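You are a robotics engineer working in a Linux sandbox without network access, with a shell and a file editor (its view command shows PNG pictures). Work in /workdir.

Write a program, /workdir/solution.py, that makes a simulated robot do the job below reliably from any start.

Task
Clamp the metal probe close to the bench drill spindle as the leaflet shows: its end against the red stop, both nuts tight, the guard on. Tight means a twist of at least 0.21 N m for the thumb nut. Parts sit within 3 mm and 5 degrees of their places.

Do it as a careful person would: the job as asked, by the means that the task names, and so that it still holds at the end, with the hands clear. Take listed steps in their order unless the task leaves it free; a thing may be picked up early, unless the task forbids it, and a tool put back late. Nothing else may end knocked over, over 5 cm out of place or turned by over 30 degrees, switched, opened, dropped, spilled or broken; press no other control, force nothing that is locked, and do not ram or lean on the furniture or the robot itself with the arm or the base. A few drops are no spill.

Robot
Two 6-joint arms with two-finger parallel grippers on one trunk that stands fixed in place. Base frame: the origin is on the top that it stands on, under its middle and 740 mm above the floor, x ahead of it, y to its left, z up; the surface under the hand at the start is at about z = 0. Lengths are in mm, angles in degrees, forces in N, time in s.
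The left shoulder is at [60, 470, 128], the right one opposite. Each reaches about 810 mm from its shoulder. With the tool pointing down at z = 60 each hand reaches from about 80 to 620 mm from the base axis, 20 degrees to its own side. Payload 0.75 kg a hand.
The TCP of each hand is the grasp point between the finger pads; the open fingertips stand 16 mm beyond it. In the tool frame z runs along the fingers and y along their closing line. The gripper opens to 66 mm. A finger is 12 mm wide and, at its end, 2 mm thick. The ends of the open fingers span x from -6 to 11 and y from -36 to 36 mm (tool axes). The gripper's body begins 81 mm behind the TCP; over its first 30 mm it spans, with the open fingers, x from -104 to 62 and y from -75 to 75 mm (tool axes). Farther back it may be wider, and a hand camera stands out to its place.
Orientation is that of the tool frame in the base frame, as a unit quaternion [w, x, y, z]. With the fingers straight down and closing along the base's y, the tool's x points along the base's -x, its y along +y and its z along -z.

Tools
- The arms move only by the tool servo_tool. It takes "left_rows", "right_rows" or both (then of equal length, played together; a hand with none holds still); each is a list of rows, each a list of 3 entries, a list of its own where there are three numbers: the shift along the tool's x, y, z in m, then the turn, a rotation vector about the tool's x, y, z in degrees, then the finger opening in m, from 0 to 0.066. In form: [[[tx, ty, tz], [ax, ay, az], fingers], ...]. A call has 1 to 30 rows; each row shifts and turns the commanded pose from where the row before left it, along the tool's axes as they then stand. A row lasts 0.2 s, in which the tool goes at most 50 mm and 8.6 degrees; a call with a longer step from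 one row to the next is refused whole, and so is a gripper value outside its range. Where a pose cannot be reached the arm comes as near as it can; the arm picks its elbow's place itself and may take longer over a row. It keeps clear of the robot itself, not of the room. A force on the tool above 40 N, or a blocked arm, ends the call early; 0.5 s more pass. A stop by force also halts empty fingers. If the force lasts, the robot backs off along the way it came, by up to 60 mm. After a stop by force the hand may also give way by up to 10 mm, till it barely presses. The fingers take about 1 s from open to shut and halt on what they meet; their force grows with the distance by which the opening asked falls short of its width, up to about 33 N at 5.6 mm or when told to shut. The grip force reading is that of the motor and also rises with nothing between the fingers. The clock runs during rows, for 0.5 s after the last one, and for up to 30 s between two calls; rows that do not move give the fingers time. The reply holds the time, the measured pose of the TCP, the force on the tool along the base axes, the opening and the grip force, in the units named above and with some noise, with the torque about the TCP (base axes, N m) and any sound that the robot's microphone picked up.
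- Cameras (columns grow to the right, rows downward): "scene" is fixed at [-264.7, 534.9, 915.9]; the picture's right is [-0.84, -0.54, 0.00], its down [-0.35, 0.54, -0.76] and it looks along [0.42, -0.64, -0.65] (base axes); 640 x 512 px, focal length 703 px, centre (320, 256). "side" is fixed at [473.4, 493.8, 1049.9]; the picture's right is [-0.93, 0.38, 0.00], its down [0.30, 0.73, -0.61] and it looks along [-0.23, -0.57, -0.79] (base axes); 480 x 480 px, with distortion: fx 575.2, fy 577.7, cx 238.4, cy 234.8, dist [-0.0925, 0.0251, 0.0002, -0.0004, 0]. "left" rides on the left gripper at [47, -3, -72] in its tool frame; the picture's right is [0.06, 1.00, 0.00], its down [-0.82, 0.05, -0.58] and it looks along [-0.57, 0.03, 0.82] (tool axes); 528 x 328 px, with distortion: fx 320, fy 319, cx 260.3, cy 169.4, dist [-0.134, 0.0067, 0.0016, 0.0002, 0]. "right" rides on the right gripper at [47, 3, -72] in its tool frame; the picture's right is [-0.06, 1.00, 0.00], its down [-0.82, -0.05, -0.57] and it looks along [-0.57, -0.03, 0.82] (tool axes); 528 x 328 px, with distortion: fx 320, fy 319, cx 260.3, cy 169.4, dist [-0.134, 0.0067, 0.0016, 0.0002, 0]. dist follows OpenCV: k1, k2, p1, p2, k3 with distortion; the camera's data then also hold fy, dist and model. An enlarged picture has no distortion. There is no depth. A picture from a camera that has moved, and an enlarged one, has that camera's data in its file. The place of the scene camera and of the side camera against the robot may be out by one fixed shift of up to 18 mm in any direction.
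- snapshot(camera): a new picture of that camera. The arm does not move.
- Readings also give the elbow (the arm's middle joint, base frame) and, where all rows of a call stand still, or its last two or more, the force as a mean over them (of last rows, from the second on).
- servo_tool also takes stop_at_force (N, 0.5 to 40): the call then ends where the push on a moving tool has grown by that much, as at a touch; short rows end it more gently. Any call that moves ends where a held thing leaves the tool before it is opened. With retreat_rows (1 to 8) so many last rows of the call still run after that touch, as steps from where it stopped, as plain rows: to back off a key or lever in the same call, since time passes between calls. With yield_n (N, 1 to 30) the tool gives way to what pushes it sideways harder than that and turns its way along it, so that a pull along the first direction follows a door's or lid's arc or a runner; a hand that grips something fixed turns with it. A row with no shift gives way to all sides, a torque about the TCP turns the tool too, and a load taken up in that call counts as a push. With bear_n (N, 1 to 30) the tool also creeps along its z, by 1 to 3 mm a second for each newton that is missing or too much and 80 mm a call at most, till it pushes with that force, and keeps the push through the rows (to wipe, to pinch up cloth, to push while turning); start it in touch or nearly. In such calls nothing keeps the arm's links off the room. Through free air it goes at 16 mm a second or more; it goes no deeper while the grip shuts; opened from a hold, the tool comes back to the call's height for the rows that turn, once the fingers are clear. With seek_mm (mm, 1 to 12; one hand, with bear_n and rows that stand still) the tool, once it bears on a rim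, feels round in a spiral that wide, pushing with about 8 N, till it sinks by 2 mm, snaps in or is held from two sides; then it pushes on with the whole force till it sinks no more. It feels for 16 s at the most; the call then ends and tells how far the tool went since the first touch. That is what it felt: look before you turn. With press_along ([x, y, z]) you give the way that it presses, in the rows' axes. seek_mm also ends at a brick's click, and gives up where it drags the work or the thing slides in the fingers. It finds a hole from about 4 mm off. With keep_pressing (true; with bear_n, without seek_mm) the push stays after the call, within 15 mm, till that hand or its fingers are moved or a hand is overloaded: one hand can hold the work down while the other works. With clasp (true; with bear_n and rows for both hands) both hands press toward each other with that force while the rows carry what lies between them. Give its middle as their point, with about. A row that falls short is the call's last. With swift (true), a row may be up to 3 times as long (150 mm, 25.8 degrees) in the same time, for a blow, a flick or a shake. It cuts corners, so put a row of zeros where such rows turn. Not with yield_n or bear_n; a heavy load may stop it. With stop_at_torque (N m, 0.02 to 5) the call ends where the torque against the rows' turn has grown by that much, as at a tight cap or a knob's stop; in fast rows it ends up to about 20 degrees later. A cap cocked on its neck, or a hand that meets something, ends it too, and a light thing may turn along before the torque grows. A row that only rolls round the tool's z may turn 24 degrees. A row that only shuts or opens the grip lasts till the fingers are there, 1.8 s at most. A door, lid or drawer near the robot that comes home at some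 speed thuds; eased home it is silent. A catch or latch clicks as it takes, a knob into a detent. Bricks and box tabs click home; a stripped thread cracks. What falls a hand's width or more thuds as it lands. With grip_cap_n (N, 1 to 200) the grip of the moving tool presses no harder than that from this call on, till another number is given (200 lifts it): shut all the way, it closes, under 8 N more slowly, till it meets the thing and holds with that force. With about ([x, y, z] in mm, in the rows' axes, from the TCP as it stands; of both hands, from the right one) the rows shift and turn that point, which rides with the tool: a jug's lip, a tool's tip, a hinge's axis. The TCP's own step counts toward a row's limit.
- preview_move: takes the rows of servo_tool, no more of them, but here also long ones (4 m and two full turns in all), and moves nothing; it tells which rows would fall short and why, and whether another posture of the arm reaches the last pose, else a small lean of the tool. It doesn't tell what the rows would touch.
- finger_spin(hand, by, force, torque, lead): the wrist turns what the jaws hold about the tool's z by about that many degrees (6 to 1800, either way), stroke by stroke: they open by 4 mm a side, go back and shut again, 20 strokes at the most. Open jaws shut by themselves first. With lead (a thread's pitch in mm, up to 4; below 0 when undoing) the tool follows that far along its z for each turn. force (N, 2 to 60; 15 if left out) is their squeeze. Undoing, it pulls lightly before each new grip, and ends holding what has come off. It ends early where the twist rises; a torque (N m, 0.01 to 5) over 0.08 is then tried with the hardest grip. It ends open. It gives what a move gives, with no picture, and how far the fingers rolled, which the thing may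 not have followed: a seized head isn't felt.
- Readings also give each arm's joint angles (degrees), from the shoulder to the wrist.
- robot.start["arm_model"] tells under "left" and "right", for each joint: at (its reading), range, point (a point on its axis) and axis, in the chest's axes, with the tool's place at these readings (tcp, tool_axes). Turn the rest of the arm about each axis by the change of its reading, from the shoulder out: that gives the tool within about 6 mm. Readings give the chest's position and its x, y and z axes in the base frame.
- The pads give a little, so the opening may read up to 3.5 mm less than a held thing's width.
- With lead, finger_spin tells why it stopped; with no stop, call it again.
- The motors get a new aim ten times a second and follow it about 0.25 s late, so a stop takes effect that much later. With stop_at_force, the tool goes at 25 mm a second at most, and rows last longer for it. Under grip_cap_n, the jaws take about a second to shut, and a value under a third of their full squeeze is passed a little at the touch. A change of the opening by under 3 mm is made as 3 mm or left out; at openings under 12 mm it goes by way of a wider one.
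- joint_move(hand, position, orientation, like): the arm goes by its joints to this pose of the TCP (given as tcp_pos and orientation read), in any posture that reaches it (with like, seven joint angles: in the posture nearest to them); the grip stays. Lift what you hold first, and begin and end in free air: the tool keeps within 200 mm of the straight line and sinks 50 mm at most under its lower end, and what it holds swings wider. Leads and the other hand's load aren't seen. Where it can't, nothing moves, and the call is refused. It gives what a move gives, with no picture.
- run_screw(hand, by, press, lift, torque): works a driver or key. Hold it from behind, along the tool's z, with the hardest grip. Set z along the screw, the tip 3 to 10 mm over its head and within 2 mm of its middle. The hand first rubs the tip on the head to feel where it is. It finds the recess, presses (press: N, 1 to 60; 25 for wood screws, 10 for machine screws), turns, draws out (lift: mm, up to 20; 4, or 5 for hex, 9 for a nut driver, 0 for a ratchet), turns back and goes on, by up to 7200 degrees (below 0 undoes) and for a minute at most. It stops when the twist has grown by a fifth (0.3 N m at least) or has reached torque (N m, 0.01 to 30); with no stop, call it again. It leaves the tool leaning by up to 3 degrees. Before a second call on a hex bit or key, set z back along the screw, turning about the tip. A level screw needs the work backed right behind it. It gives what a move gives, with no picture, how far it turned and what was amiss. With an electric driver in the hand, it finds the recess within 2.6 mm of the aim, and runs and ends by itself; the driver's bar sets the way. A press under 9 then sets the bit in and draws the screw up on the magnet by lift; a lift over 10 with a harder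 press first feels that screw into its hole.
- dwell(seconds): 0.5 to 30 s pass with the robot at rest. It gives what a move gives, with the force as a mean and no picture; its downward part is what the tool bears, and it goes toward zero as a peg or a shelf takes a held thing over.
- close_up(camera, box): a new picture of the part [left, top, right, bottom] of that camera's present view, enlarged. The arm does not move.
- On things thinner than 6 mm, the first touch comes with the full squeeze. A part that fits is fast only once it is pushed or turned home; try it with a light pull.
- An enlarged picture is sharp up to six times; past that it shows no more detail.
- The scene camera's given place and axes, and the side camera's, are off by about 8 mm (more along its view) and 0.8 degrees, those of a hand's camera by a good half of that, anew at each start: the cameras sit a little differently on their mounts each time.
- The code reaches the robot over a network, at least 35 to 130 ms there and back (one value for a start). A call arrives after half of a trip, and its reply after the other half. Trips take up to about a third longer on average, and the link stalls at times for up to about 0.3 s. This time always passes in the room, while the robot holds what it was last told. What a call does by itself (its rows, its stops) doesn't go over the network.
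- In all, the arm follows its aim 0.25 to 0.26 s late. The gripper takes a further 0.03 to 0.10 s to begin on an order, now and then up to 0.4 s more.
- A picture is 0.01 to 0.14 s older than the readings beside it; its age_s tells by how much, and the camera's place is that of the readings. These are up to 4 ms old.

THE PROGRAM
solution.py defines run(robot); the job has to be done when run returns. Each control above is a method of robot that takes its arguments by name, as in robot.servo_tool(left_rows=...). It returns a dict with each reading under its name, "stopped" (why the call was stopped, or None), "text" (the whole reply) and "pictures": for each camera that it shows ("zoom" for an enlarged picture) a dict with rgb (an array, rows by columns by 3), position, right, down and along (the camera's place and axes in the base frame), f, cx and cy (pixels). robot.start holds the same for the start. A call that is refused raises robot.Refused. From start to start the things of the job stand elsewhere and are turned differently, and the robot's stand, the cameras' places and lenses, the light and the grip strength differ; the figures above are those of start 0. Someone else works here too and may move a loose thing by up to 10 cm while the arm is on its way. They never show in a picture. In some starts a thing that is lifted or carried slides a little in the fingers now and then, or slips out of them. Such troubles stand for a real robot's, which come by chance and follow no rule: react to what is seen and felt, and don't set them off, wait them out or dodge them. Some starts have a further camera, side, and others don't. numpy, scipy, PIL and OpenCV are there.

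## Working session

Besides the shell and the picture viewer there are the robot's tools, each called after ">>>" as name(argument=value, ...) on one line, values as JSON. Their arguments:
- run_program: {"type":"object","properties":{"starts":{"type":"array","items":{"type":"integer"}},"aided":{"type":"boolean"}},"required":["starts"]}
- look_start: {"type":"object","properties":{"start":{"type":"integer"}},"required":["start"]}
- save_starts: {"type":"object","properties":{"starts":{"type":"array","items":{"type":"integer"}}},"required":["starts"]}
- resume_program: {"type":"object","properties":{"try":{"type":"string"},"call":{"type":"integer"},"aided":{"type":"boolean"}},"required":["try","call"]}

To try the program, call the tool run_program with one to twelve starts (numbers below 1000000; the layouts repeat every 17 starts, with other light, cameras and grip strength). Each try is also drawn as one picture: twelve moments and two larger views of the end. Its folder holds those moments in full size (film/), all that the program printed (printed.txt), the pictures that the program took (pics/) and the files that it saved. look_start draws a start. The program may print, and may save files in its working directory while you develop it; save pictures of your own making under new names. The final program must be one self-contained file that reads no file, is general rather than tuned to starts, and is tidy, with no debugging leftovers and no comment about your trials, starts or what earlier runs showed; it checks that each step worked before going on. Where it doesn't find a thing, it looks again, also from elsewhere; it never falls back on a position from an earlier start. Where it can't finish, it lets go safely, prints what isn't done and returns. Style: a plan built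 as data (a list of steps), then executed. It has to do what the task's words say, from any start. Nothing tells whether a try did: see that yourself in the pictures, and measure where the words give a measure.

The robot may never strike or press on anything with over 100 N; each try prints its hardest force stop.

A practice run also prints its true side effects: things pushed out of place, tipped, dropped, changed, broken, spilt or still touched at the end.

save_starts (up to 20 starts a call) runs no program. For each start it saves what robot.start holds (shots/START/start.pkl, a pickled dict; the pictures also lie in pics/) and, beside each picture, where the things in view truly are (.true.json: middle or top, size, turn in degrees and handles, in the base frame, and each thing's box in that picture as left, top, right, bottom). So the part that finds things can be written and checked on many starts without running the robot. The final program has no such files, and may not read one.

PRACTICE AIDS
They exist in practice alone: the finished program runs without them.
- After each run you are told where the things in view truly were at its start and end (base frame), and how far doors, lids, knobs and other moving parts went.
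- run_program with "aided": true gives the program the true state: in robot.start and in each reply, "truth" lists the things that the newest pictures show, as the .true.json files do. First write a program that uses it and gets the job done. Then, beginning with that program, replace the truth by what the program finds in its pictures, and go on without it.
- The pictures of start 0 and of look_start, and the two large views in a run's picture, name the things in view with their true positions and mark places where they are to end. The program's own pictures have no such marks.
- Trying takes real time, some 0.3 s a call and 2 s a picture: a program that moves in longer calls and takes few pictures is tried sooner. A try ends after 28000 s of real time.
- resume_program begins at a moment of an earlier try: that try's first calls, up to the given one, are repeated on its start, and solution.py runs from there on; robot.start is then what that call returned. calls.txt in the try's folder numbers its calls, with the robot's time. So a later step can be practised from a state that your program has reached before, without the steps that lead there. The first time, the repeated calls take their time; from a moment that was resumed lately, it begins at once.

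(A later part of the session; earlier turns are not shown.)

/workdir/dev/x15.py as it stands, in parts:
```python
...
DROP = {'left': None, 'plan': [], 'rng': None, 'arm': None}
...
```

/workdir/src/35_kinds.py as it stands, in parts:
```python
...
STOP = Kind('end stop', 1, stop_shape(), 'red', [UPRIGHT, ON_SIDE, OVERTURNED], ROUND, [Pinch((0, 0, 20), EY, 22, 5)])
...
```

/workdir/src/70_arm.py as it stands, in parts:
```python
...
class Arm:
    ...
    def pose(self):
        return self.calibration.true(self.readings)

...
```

>>> run_program(starts=[102,104,107,109,111,113], aided=true)

```text
start 102: the program ran to its end; ended at 5407 s after 2439 calls; force stops 0; side effects: none; picture: runs/015_start102/film.png
truly, at the start (base frame, mm): probe cradle middle [244.0, 88.0, 12.0], turned -85.0 degrees; strap clamp middle [144.0, -351.0, 5.0], turned -117.0 degrees; clamp collar middle [228.0, -373.0, 5.0], turned 74.0 degrees; probe cradle middle [206.0, -47.0, 12.0], turned -58.0 degrees; strap clamp middle [225.0, -424.0, 5.0], turned -101.0 degrees; clamp collar middle [235.0, -482.0, 5.0], turned 109.0 degrees; end stop middle [287.0, -2.0, 18.0], turned 83.0 degrees; spark guard middle [438.0, 17.0, 29.0], turned -50.0 degrees; short metal probe middle [193.0, -215.0, 26.0], turned -83.0 degrees; thumb nut middle [373.0, -401.0, 10.0], turned 70.0 degrees; thumb nut middle [412.0, -483.0, 10.0], turned 56.0 degrees; cylinder barrel middle [430.0, 485.0, 35.0], turned -90.0 degrees; rear head middle [237.0, 479.0, 12.0], turned -85.0 degrees; return spring middle [245.0, 560.0, 20.0], turned -90.0 degrees; knurled bolt middle [401.0, 257.0, 67.0], turned 90.0 degrees; piston middle [420.0, 565.0, 56.0], turned -90.0 degrees
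truly, at the end (base frame, mm): probe cradle middle [310.0, -281.0, 28.0], turned -90.0 degrees; strap clamp middle [309.0, -281.0, 46.0], turned -88.0 degrees; clamp collar middle [311.0, -281.0, 57.0], turned 60.0 degrees; probe cradle middle [310.0, -195.0, 28.0], turned -90.0 degrees; strap clamp middle [309.0, -195.0, 46.0], turned -90.0 degrees; clamp collar middle [311.0, -195.0, 57.0], turned -30.0 degrees; end stop middle [330.0, -323.0, 34.0], turned -90.0 degrees; spark guard middle [370.0, -29.0, 6.0], turned -10.0 degrees; short metal probe middle [330.0, -222.0, 40.0], turned 90.0 degrees; thumb nut middle [311.0, -195.0, 78.0], turned 83.0 degrees; thumb nut middle [371.0, -314.0, 26.0], turned -6.0 degrees; cylinder barrel middle [430.0, 485.0, 35.0], turned -90.0 degrees; rear head middle [237.0, 479.0, 12.0], turned -85.0 degrees; return spring middle [245.0, 560.0, 20.0], turned -90.0 degrees; knurled bolt middle [401.0, 257.0, 67.0], turned 90.0 degrees; piston middle [420.0, 565.0, 56.0], turned -90.0 degrees

start 104: the program ran to its end; ended at 4643 s after 1941 calls; force stops 0; side effects: none; picture: runs/015_start104/film.png
truly, at the start (base frame, mm): probe cradle middle [280.0, 83.0, 12.0], turned -122.0 degrees; strap clamp middle [128.0, -333.0, 5.0], turned -65.0 degrees; clamp collar middle [292.0, -389.0, 5.0], turned 78.0 degrees; probe cradle middle [112.0, -170.0, 12.0], turned -109.0 degrees; strap clamp middle [231.0, -380.0, 5.0], turned -113.0 degrees; clamp collar middle [205.0, -459.0, 5.0], turned 69.0 degrees; end stop middle [413.0, -29.0, 18.0], turned 73.0 degrees; spark guard middle [305.0, -7.0, 29.0], turned -125.0 degrees; short metal probe middle [206.0, -243.0, 26.0], turned -84.0 degrees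; thumb nut middle [352.0, -404.0, 10.0], turned 100.0 degrees; thumb nut middle [352.0, -488.0, 10.0], turned 72.0 degrees; cylinder barrel middle [430.0, 485.0, 35.0], turned -90.0 degrees; rear head middle [237.0, 479.0, 12.0], turned -85.0 degrees; knurled bolt middle [401.0, 257.0, 67.0], turned 90.0 degrees; piston middle [420.0, 565.0, 56.0], turned -90.0 degrees; small probe rest middle [206.0, -243.0, 14.0], turned -84.0 degrees
truly, at the end (base frame, mm): probe cradle middle [310.0, -281.0, 28.0], turned -90.0 degrees; strap clamp middle [308.0, -195.0, 46.0], turned -91.0 degrees; clamp collar middle [311.0, -195.0, 57.0], turned -5.0 degrees; probe cradle middle [310.0, -195.0, 28.0], turned -90.0 degrees; strap clamp middle [308.0, -281.0, 46.0], turned -90.0 degrees; clamp collar middle [311.0, -281.0, 57.0], turned 73.0 degrees; end stop middle [467.0, 4.0, 18.0], turned 58.0 degrees; spark guard middle [286.0, -117.0, 45.0], turned 90.0 degrees; short metal probe middle [330.0, -218.0, 40.0], turned 90.0 degrees; thumb nut middle [311.0, -281.0, 78.0], turned -63.0 degrees; thumb nut middle [311.0, -195.0, 78.0], turned 88.0 degrees; cylinder barrel middle [430.0, 485.0, 35.0], turned -90.0 degrees; rear head middle [237.0, 479.0, 12.0], turned -85.0 degrees; piston middle [420.0, 565.0, 56.0], turned -90.0 degrees; knurled bolt middle [401.0, 257.0, 67.0], turned 90.0 degrees; small probe rest middle [206.0, -244.0, 14.0], turned -84.0 degrees

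start 107: the program ran to its end; ended at 1225 s after 878 calls; force stops 0; side effects: none; picture: runs/015_start107/film.png
truly, at the start (base frame, mm): probe cradle middle [198.0, 51.0, 12.0], turned -126.0 degrees; strap clamp middle [145.0, -371.0, 5.0], turned -83.0 degrees; clamp collar middle [254.0, -393.0, 5.0], turned 60.0 degrees; probe cradle middle [190.0, -71.0, 12.0], turned -107.0 degrees; strap clamp middle [193.0, -445.0, 5.0], turned -114.0 degrees; clamp collar middle [262.0, -491.0, 5.0], turned 69.0 degrees; end stop middle [294.0, -26.0, 18.0], turned 62.0 degrees; spark guard middle [415.0, 8.0, 29.0], turned -84.0 degrees; short metal probe middle [189.0, -204.0, 26.0], turned -85.0 degrees; thumb nut middle [407.0, -406.0, 10.0], turned 112.0 degrees; thumb nut middle [343.0, -440.0, 10.0], turned 114.0 degrees; cylinder barrel middle [430.0, 485.0, 35.0], turned -90.0 degrees; rear head middle [237.0, 479.0, 12.0], turned -85.0 degrees; knurled bolt middle [401.0, 257.0, 67.0], turned 90.0 degrees; piston middle [420.0, 565.0, 56.0], turned -90.0 degrees; leaflet middle [575.0, -298.0, 133.0], turned -89.0 degrees
truly, at the end (base frame, mm): probe cradle middle [310.0, -281.0, 28.0], turned -90.0 degrees; strap clamp middle [145.0, -371.0, 5.0], turned -83.0 degrees; clamp collar middle [311.0, -195.0, 56.0], turned -119.0 degrees; probe cradle middle [310.0, -195.0, 28.0], turned -90.0 degrees; strap clamp middle [308.0, -195.0, 45.0], turned -90.0 degrees; clamp collar middle [311.0, -281.0, 45.0], turned -15.0 degrees; end stop middle [330.0, -322.0, 34.0], turned 12.0 degrees; spark guard middle [286.0, -117.0, 45.0], turned -90.0 degrees; short metal probe middle [193.0, -240.0, 12.0], turned -164.0 degrees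; thumb nut middle [311.0, -281.0, 78.0], turned 135.0 degrees; thumb nut middle [311.0, -195.0, 78.0], turned 131.0 degrees; cylinder barrel middle [430.0, 485.0, 35.0], turned -90.0 degrees; rear head middle [237.0, 479.0, 12.0], turned -85.0 degrees; knurled bolt middle [401.0, 257.0, 67.0], turned 90.0 degrees; piston middle [420.0, 565.0, 56.0], turned -90.0 degrees; knurled bolt middle [401.0, 212.0, 67.0], turned 90.0 degrees

start 109: the program ran to its end; ended at 1235 s after 863 calls; force stops 0; side effects: none; picture: runs/015_start109/film.png
truly, at the start (base frame, mm): probe cradle middle [187.0, 49.0, 12.0], turned -99.0 degrees; strap clamp middle [196.0, -352.0, 5.0], turned -119.0 degrees; clamp collar middle [352.0, -407.0, 5.0], turned 99.0 degrees; probe cradle middle [209.0, -56.0, 12.0], turned -121.0 degrees; strap clamp middle [98.0, -347.0, 5.0], turned -102.0 degrees; clamp collar middle [199.0, -467.0, 5.0], turned 119.0 degrees; end stop middle [422.0, -26.0, 18.0], turned 105.0 degrees; spark guard middle [293.0, 18.0, 29.0], turned -119.0 degrees; short metal probe middle [143.0, -214.0, 26.0], turned -54.0 degrees; thumb nut middle [411.0, -412.0, 10.0], turned 88.0 degrees; thumb nut middle [304.0, -508.0, 10.0], turned 102.0 degrees; cylinder barrel middle [430.0, 485.0, 35.0], turned -90.0 degrees; rear head middle [237.0, 479.0, 12.0], turned -85.0 degrees; return spring middle [245.0, 560.0, 20.0], turned -90.0 degrees; knurled bolt middle [401.0, 257.0, 67.0], turned 90.0 degrees; piston middle [420.0, 565.0, 56.0], turned -90.0 degrees
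truly, at the end (base frame, mm): probe cradle middle [310.0, -281.0, 28.0], turned -90.0 degrees; strap clamp middle [309.0, -194.0, 46.0], turned -90.0 degrees; clamp collar middle [456.0, -514.0, 5.0], turned 174.0 degrees; probe cradle middle [310.0, -195.0, 28.0], turned -90.0 degrees; strap clamp middle [308.0, -281.0, 46.0], turned -90.0 degrees; clamp collar middle [199.0, -467.0, 5.0], turned 119.0 degrees; end stop middle [330.0, -323.0, 34.0], turned 36.0 degrees; spark guard middle [286.0, -117.0, 45.0], turned -89.0 degrees; short metal probe middle [330.0, -222.0, 40.0], turned 90.0 degrees; thumb nut middle [311.0, -281.0, 78.0], turned -57.0 degrees; thumb nut middle [311.0, -195.0, 78.0], turned -14.0 degrees; cylinder barrel middle [430.0, 485.0, 35.0], turned -90.0 degrees; rear head middle [237.0, 479.0, 12.0], turned -85.0 degrees; return spring middle [245.0, 560.0, 20.0], turned -90.0 degrees; knurled bolt middle [401.0, 257.0, 67.0], turned 90.0 degrees; piston middle [420.0, 565.0, 56.0], turned -90.0 degrees

start 111: the program ran to its end; ended at 8036 s after 2954 calls; force stops 0; side effects: none; picture: runs/015_start111/film.png
truly, at the start (base frame, mm): probe cradle middle [316.0, 92.0, 12.0], turned -93.0 degrees; strap clamp middle [187.0, -310.0, 5.0], turned -113.0 degrees; clamp collar middle [230.0, -423.0, 5.0], turned 111.0 degrees; probe cradle middle [117.0, -148.0, 12.0], turned -59.0 degrees; strap clamp middle [216.0, -492.0, 5.0], turned -110.0 degrees; clamp collar middle [322.0, -436.0, 5.0], turned 114.0 degrees; end stop middle [215.0, -36.0, 18.0], turned 101.0 degrees; spark guard middle [294.0, 15.0, 29.0], turned -94.0 degrees; short metal probe middle [207.0, -181.0, 26.0], turned -94.0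 degrees; thumb nut middle [404.0, -386.0, 10.0], turned 82.0 degrees; thumb nut middle [293.0, -496.0, 10.0], turned 64.0 degrees; cylinder barrel middle [430.0, 485.0, 35.0], turned -90.0 degrees; rear head middle [237.0, 479.0, 12.0], turned -85.0 degrees; knurled bolt middle [401.0, 257.0, 67.0], turned 90.0 degrees; piston middle [420.0, 565.0, 56.0], turned -90.0 degrees; leaflet middle [562.0, -295.0, 133.0], turned -85.0 degrees
truly, at the end (base frame, mm): probe cradle middle [310.0, -281.0, 28.0], turned -90.0 degrees; strap clamp middle [309.0, -281.0, 46.0], turned -90.0 degrees; clamp collar middle [312.0, -281.0, 57.0], turned 53.0 degrees; probe cradle middle [310.0, -195.0, 28.0], turned -90.0 degrees; strap clamp middle [308.0, -195.0, 46.0], turned -90.0 degrees; clamp collar middle [311.0, -195.0, 57.0], turned 40.0 degrees; end stop middle [330.0, -323.0, 34.0], turned -30.0 degrees; spark guard middle [286.0, -117.0, 45.0], turned -90.0 degrees; short metal probe middle [330.0, -220.0, 40.0], turned -90.0 degrees; thumb nut middle [311.0, -195.0, 78.0], turned 112.0 degrees; thumb nut middle [311.0, -281.0, 78.0], turned 147.0 degrees; cylinder barrel middle [430.0, 485.0, 35.0], turned -90.0 degrees; rear head middle [237.0, 479.0, 12.0], turned -85.0 degrees; knurled bolt middle [401.0, 257.0, 67.0], turned 90.0 degrees; piston middle [420.0, 565.0, 56.0], turned -90.0 degrees; leaflet middle [562.0, -295.0, 133.0], turned -85.0 degrees

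start 113: the program ran to its end; ended at 12669 s after 4758 calls; force stops 3, the hardest at 52 N; side effects: none; picture: runs/015_start113/film.png
truly, at the start (base frame, mm): probe cradle middle [263.0, 63.0, 12.0], turned -49.0 degrees; strap clamp middle [200.0, -363.0, 5.0], turned -82.0 degrees; clamp collar middle [221.0, -274.0, 5.0], turned 81.0 degrees; probe cradle middle [141.0, -38.0, 12.0], turned -113.0 degrees; strap clamp middle [189.0, -445.0, 5.0], turned -94.0 degrees; clamp collar middle [370.0, -395.0, 5.0], turned 70.0 degrees; end stop middle [257.0, -15.0, 18.0], turned 96.0 degrees; spark guard middle [354.0, -5.0, 29.0], turned -75.0 degrees; short metal probe middle [145.0, -230.0, 26.0], turned -100.0 degrees; thumb nut middle [424.0, -351.0, 10.0], turned 87.0 degrees; thumb nut middle [411.0, -484.0, 10.0], turned 112.0 degrees; cylinder barrel middle [430.0, 485.0, 35.0], turned -90.0 degrees; rear head middle [237.0, 479.0, 12.0], turned -85.0 degrees; return spring middle [245.0, 560.0, 20.0], turned -90.0 degrees; leaflet middle [560.0, -313.0, 133.0], turned -91.0 degrees; knurled bolt middle [401.0, 257.0, 67.0], turned 90.0 degrees
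truly, at the end (base frame, mm): probe cradle middle [310.0, -195.0, 28.0], turned -90.0 degrees; strap clamp middle [309.0, -281.0, 45.0], turned -91.0 degrees; clamp collar middle [311.0, -281.0, 56.0], turned 151.0 degrees; probe cradle middle [310.0, -281.0, 28.0], turned -88.0 degrees; strap clamp middle [189.0, -445.0, 5.0], turned -94.0 degrees; clamp collar middle [311.0, -195.0, 45.0], turned 158.0 degrees; end stop middle [216.0, -295.0, 11.0], turned -86.0 degrees; spark guard middle [286.0, -117.0, 45.0], turned -90.0 degrees; short metal probe middle [375.0, -207.0, 28.0], turned -130.0 degrees; thumb nut middle [311.0, -281.0, 78.0], turned 163.0 degrees; thumb nut middle [311.0, -195.0, 78.0], turned 157.0 degrees; cylinder barrel middle [430.0, 485.0, 35.0], turned -90.0 degrees; rear head middle [237.0, 479.0, 12.0], turned -85.0 degrees; return spring middle [245.0, 560.0, 20.0], turned -90.0 degrees; knurled bolt middle [401.0, 257.0, 67.0], turned 90.0 degrees; piston middle [420.0, 565.0, 56.0], turned -90.0 degrees
```

```bash
cd /workdir; cat > dev/ev.sh <<'EOF'
#!/bin/bash
# ev.sh RUN : events of a run
grep -E '^[A-Z][a-z]+ .*: |Giving|cannot|DROP|AGAIN|FAILED|Trace|Error|drops at|^detour|examined|FLIPPED|doubts|STOP.*force|Not done|is clamped' /workdir/runs/$1*/printed.txt | sed 's/ *#[0-9]\+ *//g; s/the commanded pose.*//' | cut -c1-${W:-190} | uniq -c | sed 's/^ *1 //'
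EOF
chmod +x dev/ev.sh; for s in 102 104; do echo "== $s"; dev/ev.sh 015_start$s; done
```

```text
== 102
drops at {0, 4, 5, 9, 13}
examined [233.27   6.53  11.06] [0.01 0.   1.  ] 0.71
AGAIN cradle [([249.0, 85.0, 11.0], [0.01, 0.0, 1.0]), ([233.0, 7.0, 12.0], [0.0, 0.0, 1.0])] TRUE [([244.0, 88.0, 12.0], 0), ([229.0, 9.0, 12.0], 0)]
Fit the cradle by the drill: the cradle is not where it was
DROPPED cradle [193.92 -51.6  107.52]
Fit the cradle by the drill: the cradle slipped out of the fingers
examined [219.89 -20.53  11.44] [-0.   -0.01  1.  ] 0.7
AGAIN cradle [([249.0, 85.0, 11.0], [0.01, 0.0, 1.0]), ([220.0, -21.0, 12.0], [-0.0, -0.0, 1.0])] TRUE [([244.0, 88.0, 12.0], 0), ([216.0, -18.0, 12.0], 0)]
detour [ 224.29 -426.09    4.99] (20, 0.0, 0, 0.0) 20 [ 322.37 -480.      1.04    0.      1.9     0.  ]
DROPPED strap [ 319.31 -479.63   31.14]
Fit the strap by the drill: the strap slipped out of the fingers
examined [ 321.52 -479.93    5.27] [-0.03  0.    1.  ] 0.73
AGAIN strap [([145.0, -352.0, 4.0], [-0.03, 0.03, 1.0]), ([322.0, -480.0, 5.0], [-0.03, 0.0, 1.0])] TRUE [([144.0, -351.0, 5.0], 2), ([322.0, -476.0, 5.0], 2)]
detour [ 144.61 -352.1     4.19] (25, 6.0, 0.0, 0.0) 25 [ 122.05 -101.18    1.04    0.5     1.86  -30.  ]
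Fit the strap by the end stop: the strap lies otherwise than it seemed to
examined [ 144.36 -353.76    4.94] [-0.02 -0.01  1.  ] 0.69
AGAIN strap [([144.0, -354.0, 5.0], [-0.03, -0.0, 1.0])] TRUE [([144.0, -351.0, 5.0], 2), ([309.0, -195.0, 46.0], 0)]
Fit the strap by the end stop: there is no way to hold the strap
detour [ 144.36 -353.76    5.12] (-35, 0.0, 36, 0.0) -35 [122.05 -98.82   1.04  -0.5    1.86  30.  ]
DROPPED strap [ 156.42 -305.65   58.31]
Fit the strap by the end stop: the strap slipped out of the fingers
examined [ 148.64 -348.15    5.02] [-0.02  0.    1.  ] 0.71
AGAIN strap [([149.0, -348.0, 5.0], [-0.03, -0.0, 1.0])] TRUE [([148.0, -346.0, 5.0], 2), ([309.0, -195.0, 46.0], 0)]
DROPPED thumb nut [ 312.17 -285.93  113.87]
Put on the thumb nut by the end stop: the thumb nut slipped out of the fingers
examined [ 375.19 -317.58   21.  ] [-0.25 -0.83  0.5 ] 0.42
examined [ 374.15 -319.44   25.17] [-0.68 -0.02 -0.73] 0.37
examined [ 374.36 -317.96   24.39] [-0.56  0.39 -0.73] 0.37
examined [ 374.35 -318.11   25.07] [-0.51  0.49 -0.71] 0.37
examined [243.37 170.65   8.94] [ 0.77 -0.62 -0.14] 0.29
examined [ 373.83 -317.17   25.23] [-0.69  0.03 -0.73] 0.36
examined [242.28 168.16   8.43] [1.   0.01 0.08] 0.26
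examined [ 374.56 -318.18   24.57] [-0.47 -0.5  -0.72] 0.37
examined [238.67 166.92   9.69] [ 0.28 -0.27  0.92] 0.29
AGAIN thumb nut [] TRUE [([311.0, -195.0, 78.0], 0), ([371.0, -314.0, 26.0], 180)]
examined [ 374.17 -318.54   25.06] [ 0.15  0.67 -0.72] 0.36
examined [241.98 171.34   7.21] [-0.63  0.12  0.77] 0.28
examined [ 375.13 -318.63   21.06] [ 0.65 -0.52  0.55] 0.42
examined [243.23 170.9    8.98] [ 0.27 -0.95 -0.14] 0.29
examined [ 374.4  -319.22   25.1 ] [ 0.    0.68 -0.73] 0.36
examined [243.27 170.94   9.2 ] [-0.46  0.88 -0.14] 0.29
Put on the thumb nut by the end stop: no thumb nut is to be seen
examined [ 374.28 -318.99   25.15] [ 0.29  0.62 -0.73] 0.36
examined [243.44 166.93   9.4 ] [-0.01  0.99 -0.11] 0.29
examined [ 374.41 -319.37   25.1 ] [ 0.66  0.3  -0.69] 0.36
examined [240.87 171.21   9.21] [-0.02 -0.99 -0.16] 0.27
examined [ 369.78 -318.97   23.88] [ 0.71  0.44 -0.55] 0.36
examined [242.67 167.65   8.51] [ 0.09 -1.    0.03] 0.27
Put on the thumb nut by the end stop: no thumb nut is to be seen
examined [ 374.47 -319.51   24.67] [ 0.62  0.27 -0.73] 0.37
examined [243.72 170.32   8.74] [ 0.86  0.48 -0.16] 0.27
examined [ 373.69 -318.83   25.77] [-0.49  0.33 -0.81] 0.37
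examined [242.78 168.68   7.15] [ 0.87 -0.5  -0.01] 0.26
examined [ 374.44 -319.15   24.73] [-0.66  0.19 -0.73] 0.37
examined [242.73 172.02   5.78] [-0.4  -0.55  0.73] 0.29
Put on the thumb nut by the end stop: no thumb nut is to be seen
examined [ 374.24 -318.87   25.48] [ 0.51  0.47 -0.72] 0.36
examined [239.12 166.91   9.29] [0.32 0.24 0.92] 0.28
examined [ 374.27 -319.77   24.96] [-0.59 -0.36 -0.72] 0.36
examined [242.34 174.1    8.49] [-0.02 -0.12 -0.99] 0.26
examined [ 371.14 -319.29   19.99] [0.21 0.51 0.83] 0.4
examined [242.77 167.65   8.71] [-0.49 -0.87 -0.08] 0.26
Put on the thumb nut by the end stop: no thumb nut is to be seen
examined [ 374.5  -319.43   25.03] [-0.7   0.06 -0.71] 0.35
examined [243.85 166.08   9.5 ] [ 0.36 -0.12  0.92] 0.31
examined [ 375.31 -318.72   21.05] [ 0.35 -0.76  0.55] 0.42
examined [ 375.06 -320.01   21.89] [-0.42 -0.29 -0.86] 0.37
examined [243.46 167.34   8.98] [ 0.88 -0.46 -0.14] 0.29
Put on the thumb nut by the end stop: no thumb nut is to be seen
FAILED Put on the thumb nut by the end stop no thumb nut is to be seen
detour [443.09  11.9   27.88] (-30, 6.0, 44, 0.0) -30 [ 120. -100.    0.    0.    0.   30.]
DROPPED guard [326.28  20.65  78.8 ]
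Fit the guard: the guard slipped out of the fingers
examined [229.3  166.02  40.91] [ 0.32 -0.69  0.65] 0.19
examined [258.5  163.79  33.61] [-0.57 -0.76  0.32] 0.23
examined [248.82 160.3   44.46] [-0.19 -0.69  0.7 ] 0.17
examined [242.7  173.31  43.01] [-0.04  0.66  0.75] 0.2
examined [ 357.11 -306.27   33.98] [-0.4   0.91  0.03] 0.26
examined [224.3  150.66  26.65] [ 0.76 -0.64  0.04] 0.2
examined [ 364.01 -292.75   27.21] [ 0.53 -0.84 -0.12] 0.25
examined [223.48 154.28  25.84] [-0.73  0.69  0.04] 0.19
examined [ 352.36 -300.63   27.13] [-0.33  0.92 -0.2 ] 0.28
AGAIN guard [([382.0, -11.0, 29.0], [0.02, 0.0, 1.0])] TRUE [([370.0, -29.0, 6.0], 98)]
detour [382.26 -10.57  29.49] (20, 6.0, 0, 0.0) 20 [ 120. -100.    0.    0.    0.   30.]
measure [377.82 -12.33  14.84 137.78 114.76  -1.11] 0.73 43.9 FLIPPED
Fit the guard: the guard lies the other way round
examined [262.07 157.9   20.93] [ 0.69  0.64 -0.33] 0.21
examined [264.08 147.78  18.89] [-0.61 -0.65 -0.45] 0.21
examined [ 374.07 -295.74   36.99] [-0.34  0.92  0.17] 0.26
examined [239.95 175.72  42.52] [ 0.09 -0.68  0.73] 0.19
AGAIN guard [([381.0, 7.0, 7.0], [-0.99, -0.0, -0.11])] TRUE [([370.0, -29.0, 6.0], 98)]
Fit the guard: there is no way to hold the guard
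examined [234.03 165.15  47.19] [-0.18  0.7   0.69] 0.2
examined [245.05 157.37  50.08] [-0.21 -0.69  0.69] 0.19
examined [246.9  159.61  46.32] [0.25 0.7  0.67] 0.19
examined [ 369.68 -336.13   32.33] [-0.47 -0.88 -0.09] 0.28
AGAIN guard [([380.0, 7.0, 6.0], [-0.99, 0.01, -0.1])] TRUE [([370.0, -29.0, 6.0], 98)]
Fit the guard: there is no way to hold the guard
examined [248.46 164.13  43.02] [-0.09 -0.71  0.7 ] 0.18
examined [222.36 157.96  22.61] [-0.67  0.74 -0.05] 0.18
examined [240.4  173.62  45.  ] [ 0.09 -0.69  0.72] 0.19
examined [ 355.82 -305.15   35.16] [ 0.43 -0.9   0.08] 0.26
AGAIN guard [([379.0, -12.0, 29.0], [0.03, -0.0, 1.0])] TRUE [([370.0, -29.0, 6.0], 98)]
Fit the guard: there is no way to hold the guard
detour [378.81 -12.02  29.46] (50, 6.0, 0, 0.0) 50 [ 120. -100.    0.    0.    0.   30.]
measure [378.46 -12.83  14.15 137.25 114.28  -0.7 ] 0.48 44.3 FLIPPED
Fit the guard: the guard lies the other way round
FAILED Fit the guard the guard lies the other way round
doubts []
== 104
drops at {1, 3, 6, 7, 13}
detour [276.62  91.75  10.69] (25, 0.0, 30, 0.0) 25 [ 120.87 -119.5     0.      0.      0.     30.  ]
DROPPED cradle [271.96  37.72  85.17]
Fit the cradle by the end stop: the cradle slipped out of the fingers
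examined [229.34  63.45  13.12] [0.01 0.   1.  ] 0.66
AGAIN cradle [([229.0, 63.0, 12.0], [-0.0, -0.0, 1.0])] TRUE [([233.0, 56.0, 12.0], 0), ([310.0, -195.0, 28.0], 0)]
AGAIN end stop [] TRUE [([467.0, 4.0, 18.0], 0)]
Fit the end stop: the end stop is not where it was
      5 Fit the end stop: no end stop is to be seen
FAILED Fit the end stop no end stop is to be seen
DROPPED probe [ 329.39 -210.27   62.75]
Lay the probe in: the probe slipped out of the fingers
FAILED Lay the probe in 
detour [ 130.19 -328.04    4.75] (25, 0.0, 0, 0.0) 25 [ 122.05 -141.18    1.04    0.5     1.86  -30.  ]
DROPPED collar [ 354.87 -328.93  106.74]
Fit the collar by the drill: the collar slipped out of the fingers
examined [ 346.05 -340.89   29.13] [-0.21  0.8   0.57] 0.37
examined [ 345.79 -340.74   29.62] [-0.81  0.23  0.54] 0.37
examined [ 344.73 -340.43   27.67] [-0.8  -0.14  0.58] 0.41
examined [ 345.99 -341.01   29.63] [-0.18  0.81  0.56] 0.37
examined [ 347.33 -341.84   21.64] [0.03 0.01 1.  ] 0.63
AGAIN collar [([210.0, -453.0, 5.0], [0.01, 0.01, 1.0]), ([347.0, -342.0, 21.0], [-0.0, -0.0, 1.0])] TRUE [([345.0, -350.0, 21.0], 0), ([205.0, -459.0, 5.0], 0)]
DROPPED collar [ 284.76 -369.64  100.71]
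Fit the collar by the end stop: the collar slipped out of the fingers
examined [ 272.74 -429.68    4.68] [-0.01  0.01  1.  ] 0.65
AGAIN collar [([273.0, -430.0, 5.0], [-0.0, 0.0, 1.0])] TRUE [([311.0, -195.0, 57.0], 0), ([269.0, -437.0, 5.0], 0)]
FAILED See that the probe is at the stop 
DROPPED guard [ 281.99 -107.83   68.41]
Fit the guard: the guard slipped out of the fingers
examined [ 224.85 -119.35    4.89] [ 0.99  0.   -0.17] 0.57
AGAIN guard [([225.0, -119.0, 6.0], [-0.99, -0.0, -0.14])] TRUE [([225.0, -126.0, 6.0], 98)]
Fit the guard: the guard does not go onto its pin
Fit the guard: the guard has slid too far in the fingers
doubts []
```

```bash
cd /workdir; for s in 107 109 111 113; do echo "== $s"; W=170 dev/ev.sh 015_start$s | awk '/^examined/{n++; if(n>2) next} !/^examined/{n=0} {print}' | head -70; done
```

```text
== 107
drops at {1, 2, 3, 9, 13}
detour [186.71 -65.77  11.53] (0, 0.0, 0, 0.0) 0 [120.5  -59.13   0.     0.     0.    60.  ]
DROPPED cradle [  95.48 -194.04  120.02]
Fit the cradle by the end stop: the cradle slipped out of the fingers
examined [ 105.16 -151.09   14.56] [ 0. -1. -0.] 0.74
AGAIN cradle [([105.0, -151.0, 14.0], [0.0, -1.0, -0.0])] TRUE [([107.0, -154.0, 14.0], 90), ([310.0, -195.0, 28.0], 0)]
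detour [ 105.16 -151.09   14.  ] (130, 6.0, 0, 0.0) 130 [109.61 -74.    33.    23.51  87.75 -23.51]
DROPPED end stop [192.19 -37.13  87.  ]
Fit the end stop: the end stop slipped out of the fingers
examined [225.85   1.83  12.12] [-0.09 -1.   -0.02] 0.63
AGAIN end stop [([226.0, 2.0, 12.0], [-0.09, -1.0, -0.02])] TRUE [([230.0, -3.0, 11.0], 90)]
detour [225.85   1.83  12.12] (-60, 0.0, 0.0, 0.0) -50 [120. -80.   0.   0.   0.   0.]
Fit the end stop: the end stop lies otherwise than it seemed to
detour [226.54   2.14  10.05] (-90, 0.0, 0.0, 0.0) -90 [129.   -64.41  10.63  87.75 -23.51 -23.51]
Fit the end stop: the end stop lies otherwise than it seemed to
DROPPED probe [ 208.11 -237.55   90.83]
Lay the probe in: the probe slipped out of the fingers
examined [ 192.31 -235.58   12.26] [0.   1.   0.08] 0.65
AGAIN probe [([192.0, -236.0, 12.0], [0.0, 1.0, 0.08])] TRUE [([193.0, -240.0, 12.0], 117)]
AGAIN probe [([197.0, -237.0, 27.0], [-0.0, 1.0, 0.0])] TRUE [([193.0, -240.0, 12.0], 117)]
Lay the probe in: there is no way to hold the probe
Lay the probe in: the probe lies otherwise than it seemed to
AGAIN probe [([197.0, -235.0, 26.0], [0.0, 1.0, -0.0])] TRUE [([193.0, -240.0, 12.0], 117)]
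Lay the probe in: there is no way to hold the probe
Lay the probe in: the probe lies otherwise than it seemed to
AGAIN probe [([197.0, -235.0, 26.0], [0.0, 1.0, -0.0])] TRUE [([193.0, -240.0, 12.0], 117)]
Lay the probe in: there is no way to hold the probe
FAILED Lay the probe in there is no way to hold the probe
detour [ 194.82 -440.5     4.71] (40, 0.0, 0, 0.0) 40 [ 420.   -482.37    1.04    1.49    1.49  -89.99]
detour [ 145.46 -367.44    4.73] (30, 0.0, 36, 0.0) 30 [ 182.05 -341.18    1.04    0.5     1.86  -30.  ]
Fit the strap by the end stop: the strap lies otherwise than it seemed to
AGAIN strap [([146.0, -367.0, 4.0], [-0.03, 0.04, 1.0])] TRUE [([145.0, -371.0, 5.0], 2), ([309.0, -195.0, 45.0], 2)]
Fit the strap by the end stop: there is no way to hold the strap
AGAIN strap [([146.0, -367.0, 4.0], [-0.03, 0.04, 1.0])] TRUE [([145.0, -371.0, 5.0], 2), ([309.0, -195.0, 45.0], 2)]
Fit the strap by the end stop: there is no way to hold the strap
AGAIN strap [([145.0, -367.0, 4.0], [-0.03, 0.04, 1.0])] TRUE [([145.0, -371.0, 5.0], 2), ([309.0, -195.0, 45.0], 2)]
Fit the strap by the end stop: there is no way to hold the strap
AGAIN strap [([146.0, -367.0, 4.0], [-0.03, 0.04, 1.0])] TRUE [([145.0, -371.0, 5.0], 2), ([309.0, -195.0, 45.0], 2)]
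Fit the strap by the end stop: there is no way to hold the strap
AGAIN strap [([146.0, -367.0, 4.0], [-0.03, 0.03, 1.0])] TRUE [([145.0, -371.0, 5.0], 2), ([309.0, -195.0, 45.0], 2)]
Fit the strap by the end stop: there is no way to hold the strap
FAILED Fit the strap by the end stop there is no way to hold the strap
      6 Fit the collar by the end stop: the collar does not sit in its place
FAILED Fit the collar by the end stop the collar does not sit in its place
DROPPED thumb nut [ 310.28 -274.49   95.7 ]
Put on the thumb nut by the end stop: the thumb nut slipped out of the fingers
FAILED See that the probe is at the stop 
DROPPED guard [ 283.18 -111.86   67.4 ]
Fit the guard: the guard slipped out of the fingers
doubts []
== 109
drops at {2, 5, 7, 8, 13}
Fit the cradle by the drill: the cradle does not go onto its pin
DROPPED end stop [166.27 -12.61 122.01]
Fit the end stop: the end stop slipped out of the fingers
examined [115.99  10.13  13.83] [ 0.52 -0.85 -0.  ] 0.52
AGAIN end stop [([116.0, 10.0, 14.0], [0.52, -0.85, -0.0])] TRUE [([115.0, 12.0, 11.0], 90)]
detour [115.99  10.13  13.83] (100, 0.0, 0.0, 0.0) 100 [ 200.   -142.     10.63   90.      0.      0.  ]
detour [ 194.87 -353.54    4.64] (15, 6.0, 0.0, 0.0) 15 [ 202.37 -160.      1.04    0.      1.9     0.  ]
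detour [  96.72 -347.6     5.15] (35, 6.0, 0.0, 0.0) 35 [ 202.37 -160.      1.04    0.      1.9     0.  ]
DROPPED strap [ 120.81 -305.23   55.99]
Fit the strap by the end stop: the strap slipped out of the fingers
examined [ 101.24 -349.39    5.31] [-0.04  0.    1.  ] 0.68
AGAIN strap [([101.0, -349.0, 5.0], [-0.03, -0.0, 1.0])] TRUE [([309.0, -195.0, 46.0], 0), ([102.0, -348.0, 5.0], 2)]
detour [ 101.24 -349.39    5.12] (35, 6.0, 0.0, 0.0) 35 [ 202.37 -160.      1.04    0.      1.9     0.  ]
      2 Fit the collar by the drill: the collar lies otherwise than it seemed to
examined [ 349.62 -409.53    4.36] [-0.01 -0.01  1.  ] 0.59
AGAIN collar [([196.0, -468.0, 3.0], [0.0, -0.01, 1.0]), ([350.0, -410.0, 5.0], [-0.0, -0.0, 1.0])] TRUE [([352.0, -407.0, 5.0], 0), ([199.0, -467.0, 5.0], 0)]
examined [ 195.7  -468.42    3.79] [0.   0.03 1.  ] 0.59
AGAIN collar [([350.0, -410.0, 5.0], [-0.0, -0.0, 1.0]), ([196.0, -468.0, 5.0], [0.0, 0.0, 1.0])] TRUE [([352.0, -407.0, 5.0], 0), ([199.0, -467.0, 5.0], 0)]
Fit the collar by the drill: there is no way to hold the collar
Fit the collar by the drill: the collar has slid too far in the fingers
      2 Fit the collar by the drill: the collar lies otherwise than it seemed to
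FAILED Fit the collar by the drill the collar lies otherwise than it seemed to
examined [ 378.33 -479.66    2.82] [ 0. -0.  1.] 0.6
AGAIN collar [([196.0, -468.0, 3.0], [0.0, -0.0, 1.0]), ([378.0, -480.0, 5.0], [0.0, -0.0, 1.0])] TRUE [([381.0, -477.0, 5.0], 0), ([199.0, -467.0, 5.0], 0)]
examined [ 195.82 -468.49    3.97] [-0.    0.01  1.  ] 0.63
AGAIN collar [([378.0, -480.0, 5.0], [0.0, -0.0, 1.0]), ([196.0, -468.0, 5.0], [-0.0, 0.0, 1.0])] TRUE [([381.0, -477.0, 5.0], 0), ([199.0, -467.0, 5.0], 0)]
Fit the collar by the end stop: there is no way to hold the collar
      2 Fit the collar by the end stop: the collar lies otherwise than it seemed to
examined [ 378.02 -479.78    3.69] [0.01 0.   1.  ] 0.59
AGAIN collar [([195.0, -468.0, 3.0], [-0.0, -0.0, 1.0]), ([378.0, -480.0, 5.0], [0.0, 0.0, 1.0])] TRUE [([381.0, -477.0, 5.0], 0), ([199.0, -467.0, 5.0], 0)]
examined [ 196.09 -468.25    4.56] [ 0.02 -0.    1.  ] 0.62
AGAIN collar [([378.0, -480.0, 5.0], [0.0, 0.0, 1.0]), ([196.0, -468.0, 5.0], [0.0, -0.0, 1.0])] TRUE [([381.0, -477.0, 5.0], 0), ([199.0, -467.0, 5.0], 0)]
Fit the collar by the end stop: there is no way to hold the collar
DROPPED collar [ 381.23 -480.23   23.72]
Fit the collar by the end stop: the collar slipped out of the fingers
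examined [ 380.22 -481.6     3.6 ] [ 0.01 -0.01  1.  ] 0.6
AGAIN collar [([196.0, -468.0, 5.0], [0.0, -0.0, 1.0]), ([380.0, -482.0, 5.0], [-0.0, 0.0, 1.0])] TRUE [([383.0, -479.0, 5.0], 0), ([199.0, -467.0, 5.0], 0)]
examined [ 452.89 -516.53    3.32] [0.02 0.01 1.  ] 0.56
AGAIN collar [([196.0, -468.0, 5.0], [0.0, -0.0, 1.0]), ([453.0, -517.0, 5.0], [0.0, 0.0, 1.0])] TRUE [([456.0, -514.0, 5.0], 0), ([199.0, -467.0, 5.0], 0)]
Fit the collar by the end stop: the collar is not where it was
FAILED Fit the collar by the end stop the collar is not where it was
DROPPED thumb nut [ 300.79 -510.61   46.66]
Put on the thumb nut by the drill: the thumb nut slipped out of the fingers
examined [ 299.7  -509.85    8.57] [-0.01  0.    1.  ] 0.49
AGAIN thumb nut [([409.0, -416.0, 9.0], [-0.0, -0.01, 1.0]), ([300.0, -510.0, 10.0], [-0.0, 0.0, 1.0])] TRUE [([411.0, -412.0, 10.0], 0), ([303.0, -508.0, 10.0], 0)]
DROPPED guard [288.06 -45.91 112.56]
Fit the guard: the guard slipped out of the fingers
examined [292.82 -36.1   30.33] [-0.   -0.01  1.  ] 0.48
examined [225.39 169.14  43.23] [-0.3   0.7   0.65] 0.18
AGAIN guard [([293.0, -36.0, 29.0], [-0.0, -0.0, 1.0])] TRUE [([292.0, -33.0, 29.0], 0)]
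doubts []
== 111
drops at {1, 2, 3, 7, 9, 13}
DROPPED cradle [291.66 101.91 139.36]
Fit the cradle by the end stop: the cradle slipped out of the fingers
examined [264.6  116.48  12.48] [-0.01 -1.    0.01] 0.57
AGAIN cradle [([265.0, 116.0, 14.0], [-0.0, -1.0, 0.0])] TRUE [([249.0, 114.0, 14.0], 90), ([310.0, -195.0, 28.0], 0)]
detour [264.6  116.48  14.  ] (50, 6.0, 30, 0.0) 50 [ 120.   -152.     35.    -69.28  -69.28  -69.28]
detour [ 120. -140.   34.] (-60, 0.0, 0, 0.0) -50 [ 120.5  -139.13    0.      0.      0.     60.  ]
DROPPED end stop [ 128.2  -224.43   82.05]
Fit the end stop: the end stop slipped out of the fingers
examined [ 101.94 -172.57    9.23] [-0.79  0.61  0.01] 0.56
AGAIN end stop [([102.0, -173.0, 9.0], [-0.79, 0.61, 0.01])] TRUE [([86.0, -174.0, 11.0], 90)]
detour [ 101.94 -172.57    9.23] (90, 0.0, 0.0, 0.0) 90 [ 120.   -122.     10.63   90.      0.      0.  ]
Fit the end stop: the end stop lies otherwise than it seemed to
examined [ 102.   -172.46    8.95] [-1.    0.01 -0.  ] 0.62
AGAIN end stop [([102.0, -172.0, 11.0], [0.0, 1.0, -0.0])] TRUE [([86.0, -174.0, 11.0], 90)]
Fit the end stop: there is no way to hold the end stop
DROPPED probe [ 346.33 -215.85   60.18]
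Lay the probe in: the probe slipped out of the fingers
examined [ 116.41 -569.53    1.4 ] [-0.    1.   -0.01] 0.23
examined [ 132.72 -551.87  -10.31] [0.   1.   0.01] 0.23
AGAIN probe [] TRUE [([330.0, -220.0, 40.0], 32)]
examined [ 123.41 -554.2    18.26] [-0.01  0.99 -0.14] 0.18
examined [ 109.33 -376.78   25.45] [0.   0.95 0.32] 0.21
Lay the probe in: the probe lies otherwise than it seemed to
examined [ 128.57 -541.21   29.23] [-0.    0.99  0.12] 0.17
examined [ 116.23 -577.32  -37.72] [-0.    1.    0.01] 0.12
AGAIN probe [] TRUE [([330.0, -220.0, 40.0], 32)]
Lay the probe in: there is no way to hold the probe
examined [ 111.99 -566.77  -11.71] [0.   1.   0.02] 0.14
examined [ 117.79 -571.94  -40.99] [ 0.    1.   -0.03] 0.28
Lay the probe in: no probe is to be seen
examined [ 125.45 -560.52    8.14] [0.01 0.99 0.17] 0.22
examined [ 113.01 -575.61  -11.84] [0.   1.   0.05] 0.2
Lay the probe in: the probe lies otherwise than it seemed to
examined [  36.47 -367.02   13.82] [-0.02  0.99  0.13] 0.17
examined [ 121.69 -580.58  -10.39] [-0.    1.   -0.04] 0.14
AGAIN probe [] TRUE [([330.0, -220.0, 40.0], 32)]
Lay the probe in: there is no way to hold the probe
FAILED Lay the probe in there is no way to hold the probe
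Fit the strap by the drill: the strap lies otherwise than it seemed to
detour [ 231.35 -489.39    4.82] (15, 0.0, 0, 0.0) 15 [ 402.05 -481.18    1.04    0.5     1.86  -30.  ]
examined [ 203.27 -307.96    5.27] [-0.03  0.    1.  ] 0.71
AGAIN strap [([203.0, -308.0, 5.0], [-0.03, 0.0, 1.0])] TRUE [([187.0, -310.0, 5.0], 2), ([309.0, -195.0, 46.0], 0)]
Fit the strap by the end stop: there is no way to hold the strap
DROPPED collar [ 327.22 -279.1    86.67]
Fit the collar by the end stop: the collar slipped out of the fingers
DROPPED thumb nut [ 327.39 -278.23   95.07]
Put on the thumb nut by the end stop: the thumb nut slipped out of the fingers
FAILED See that the probe is at the stop 
doubts []
== 113
drops at {0, 1, 2, 3, 6, 13}
DROPPED cradle [ 246.25 -195.11  135.79]
Fit the cradle by the drill: the cradle slipped out of the fingers
examined [ 207.73 -152.43   11.82] [-0.   -0.01  1.  ] 0.56
AGAIN cradle [([137.0, -38.0, 10.0], [-0.02, 0.0, 1.0]), ([208.0, -152.0, 12.0], [-0.0, -0.0, 1.0])] TRUE [([211.0, -152.0, 12.0], 0), ([141.0, -38.0, 12.0], 0)]
Fit the cradle by the end stop: the cradle slipped out of the fingers
examined [137.71 -34.74  10.93] [0.02 0.02 1.  ] 0.59
AGAIN cradle [([138.0, -35.0, 12.0], [-0.0, -0.0, 1.0])] TRUE [([310.0, -195.0, 28.0], 0), ([141.0, -34.0, 12.0], 0)]
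DROPPED end stop [ 301.05 -324.47   94.03]
Fit the end stop: the end stop slipped out of the fingers
examined [ 213.83 -291.73   10.46] [-0.49  0.87 -0.04] 0.51
AGAIN end stop [([214.0, -292.0, 11.0], [-0.0, 1.0, 0.0])] TRUE [([216.0, -292.0, 11.0], 90)]
detour [ 213.83 -291.73   10.63] (-90, 0.0, 0.0, 0.0) -90 [ 220.   -162.     10.63   90.      0.      0.  ]
measure [ 230.83 -287.92    8.89  -64.28  -76.85   76.6 ] 0.67 2.0 FLIPPED
Fit the end stop: the end stop lies the other way round
detour [ 213.11 -291.1    10.63] (-90, 0.0, 0.0, 0.0) -90 [ 220.   -162.     10.63   90.      0.      0.  ]
Fit the end stop: the end stop lies otherwise than it seemed to
examined [ 213.29 -291.84   10.61] [-0.99 -0.11 -0.04] 0.51
AGAIN end stop [([213.0, -292.0, 11.0], [-0.99, -0.11, -0.04])] TRUE [([216.0, -292.0, 11.0], 90)]
Fit the end stop: there is no way to hold the end stop
examined [ 212.61 -291.84   10.66] [ 0.99 -0.1  -0.  ] 0.52
AGAIN end stop [([213.0, -292.0, 11.0], [0.99, -0.1, -0.0])] TRUE [([216.0, -292.0, 11.0], 90)]
Fit the end stop: there is no way to hold the end stop
detour [ 212.61 -291.84   10.66] (70, 0.0, 0.0, 0.0) 70 [ 220.   -162.     10.63   90.      0.      0.  ]
Fit the end stop: the end stop lies otherwise than it seemed to
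FAILED Fit the end stop the end stop lies otherwise than it seemed to
DROPPED probe [ 244.78 -340.47   87.71]
Lay the probe in: the probe slipped out of the fingers
examined [ 276.53 -338.29   28.85] [-0.02  0.94  0.33] 0.27
examined [ 305.15 -322.76   30.62] [ 0.01  0.94 -0.35] 0.32
AGAIN probe [([247.0, -338.0, 5.0], [0.0, 1.0, -0.01])] TRUE [([256.0, -342.0, 18.0], 8)]
Lay the probe in: the probe has moved
examined [ 280.72 -339.66   41.03] [ 0.01  0.92 -0.39] 0.3
examined [ 333.1  -306.66   20.15] [-0.    0.98  0.22] 0.29
AGAIN probe [([306.0, -318.0, 9.0], [0.0, 1.0, 0.02])] TRUE [([256.0, -342.0, 18.0], 8)]
Lay the probe in: the probe is not where it was
examined [ 309.06 -316.84   30.5 ] [-0.02  0.94  0.34] 0.33
examined [ 300.52 -329.79   36.5 ] [-0.    0.88  0.47] 0.3
AGAIN probe [([250.0, -228.0, 31.0], [0.0, 0.98, -0.18])] TRUE [([256.0, -342.0, 18.0], 8)]
Lay the probe in: there is no way to hold the probe
Lay the probe in: the probe lies otherwise than it seemed to
examined [ 291.5  -344.03   56.22] [-0.04  0.8   0.59] 0.26
examined [ 251.9  -228.98   26.36] [-0.    0.99  0.11] 0.52
AGAIN probe [([252.0, -229.0, 26.0], [-0.0, 0.99, 0.11])] TRUE [([256.0, -342.0, 18.0], 8)]
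Lay the probe in: there is no way to hold the probe
FAILED Lay the probe in there is no way to hold the probe
detour [ 194.58 -364.39    4.88] (15, 0.0, 0, 0.0) 15 [ 322.37 -460.      1.04    0.      1.9     0.  ]
STOP stopped in row 8 (right hand): the force on the tool passed its limit at 52 N (the readings are from after the stop); 
Fit the strap by the drill: the arm met something on its way
Fit the strap by the drill: the strap has slid too far in the fingers
detour [ 195.95 -364.61    4.84] (15, 0.0, 0, 0.0) 15 [ 322.37 -460.      1.04    0.      1.9     0.  ]
STOP stopped in row 8 (right hand): the force on the tool passed its limit at 50 N (the readings are from after the stop); 
Fit the strap by the drill: the arm met something on its way
Fit the strap by the drill: the strap has slid too far in the fingers
detour [ 196.18 -364.93    4.57] (15, 0.0, 0, 0.0) 15 [ 322.37 -460.      1.04    0.      1.9     0.  ]
STOP stopped in row 8 (right hand): the force on the tool passed its limit at 45 N (the readings are from after the stop); 
Fit the strap by the drill: the arm met something on its way
Fit the strap by the drill: the strap has slid too far in the fingers
FAILED Fit the strap by the drill the strap has slid too far in the fingers
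DROPPED collar [ 352.89 -407.34   35.97]
Fit the collar by the drill: the collar slipped out of the fingers
examined [ 358.95 -401.63    6.1 ] [0.   0.01 1.  ] 0.61
AGAIN collar [([218.0, -274.0, 4.0], [-0.0, -0.02, 1.0]), ([359.0, -402.0, 5.0], [-0.0, -0.0, 1.0])] TRUE [([220.0, -270.0, 5.0], 0), ([363.0, -402.0, 5.0], 0)]
Fit the collar by the drill: the collar does not sit in its place
examined [ 150.6  -428.78    2.58] [ 0.14 -0.    0.99] 0.25
examined [ 165.05 -170.41    3.61] [-0.12  0.63  0.77] 0.19
AGAIN collar [([218.0, -274.0, 4.0], [-0.0, -0.02, 1.0])] TRUE [([220.0, -270.0, 5.0], 0), ([311.0, -195.0, 45.0], 0)]
Fit the collar by the drill: the collar is not where it was
Fit the collar by the drill: the collar has slid too far in the fingers
examined [ 229.42 -280.04   -0.94] [-0.07 -0.03  1.  ] 0.17
```

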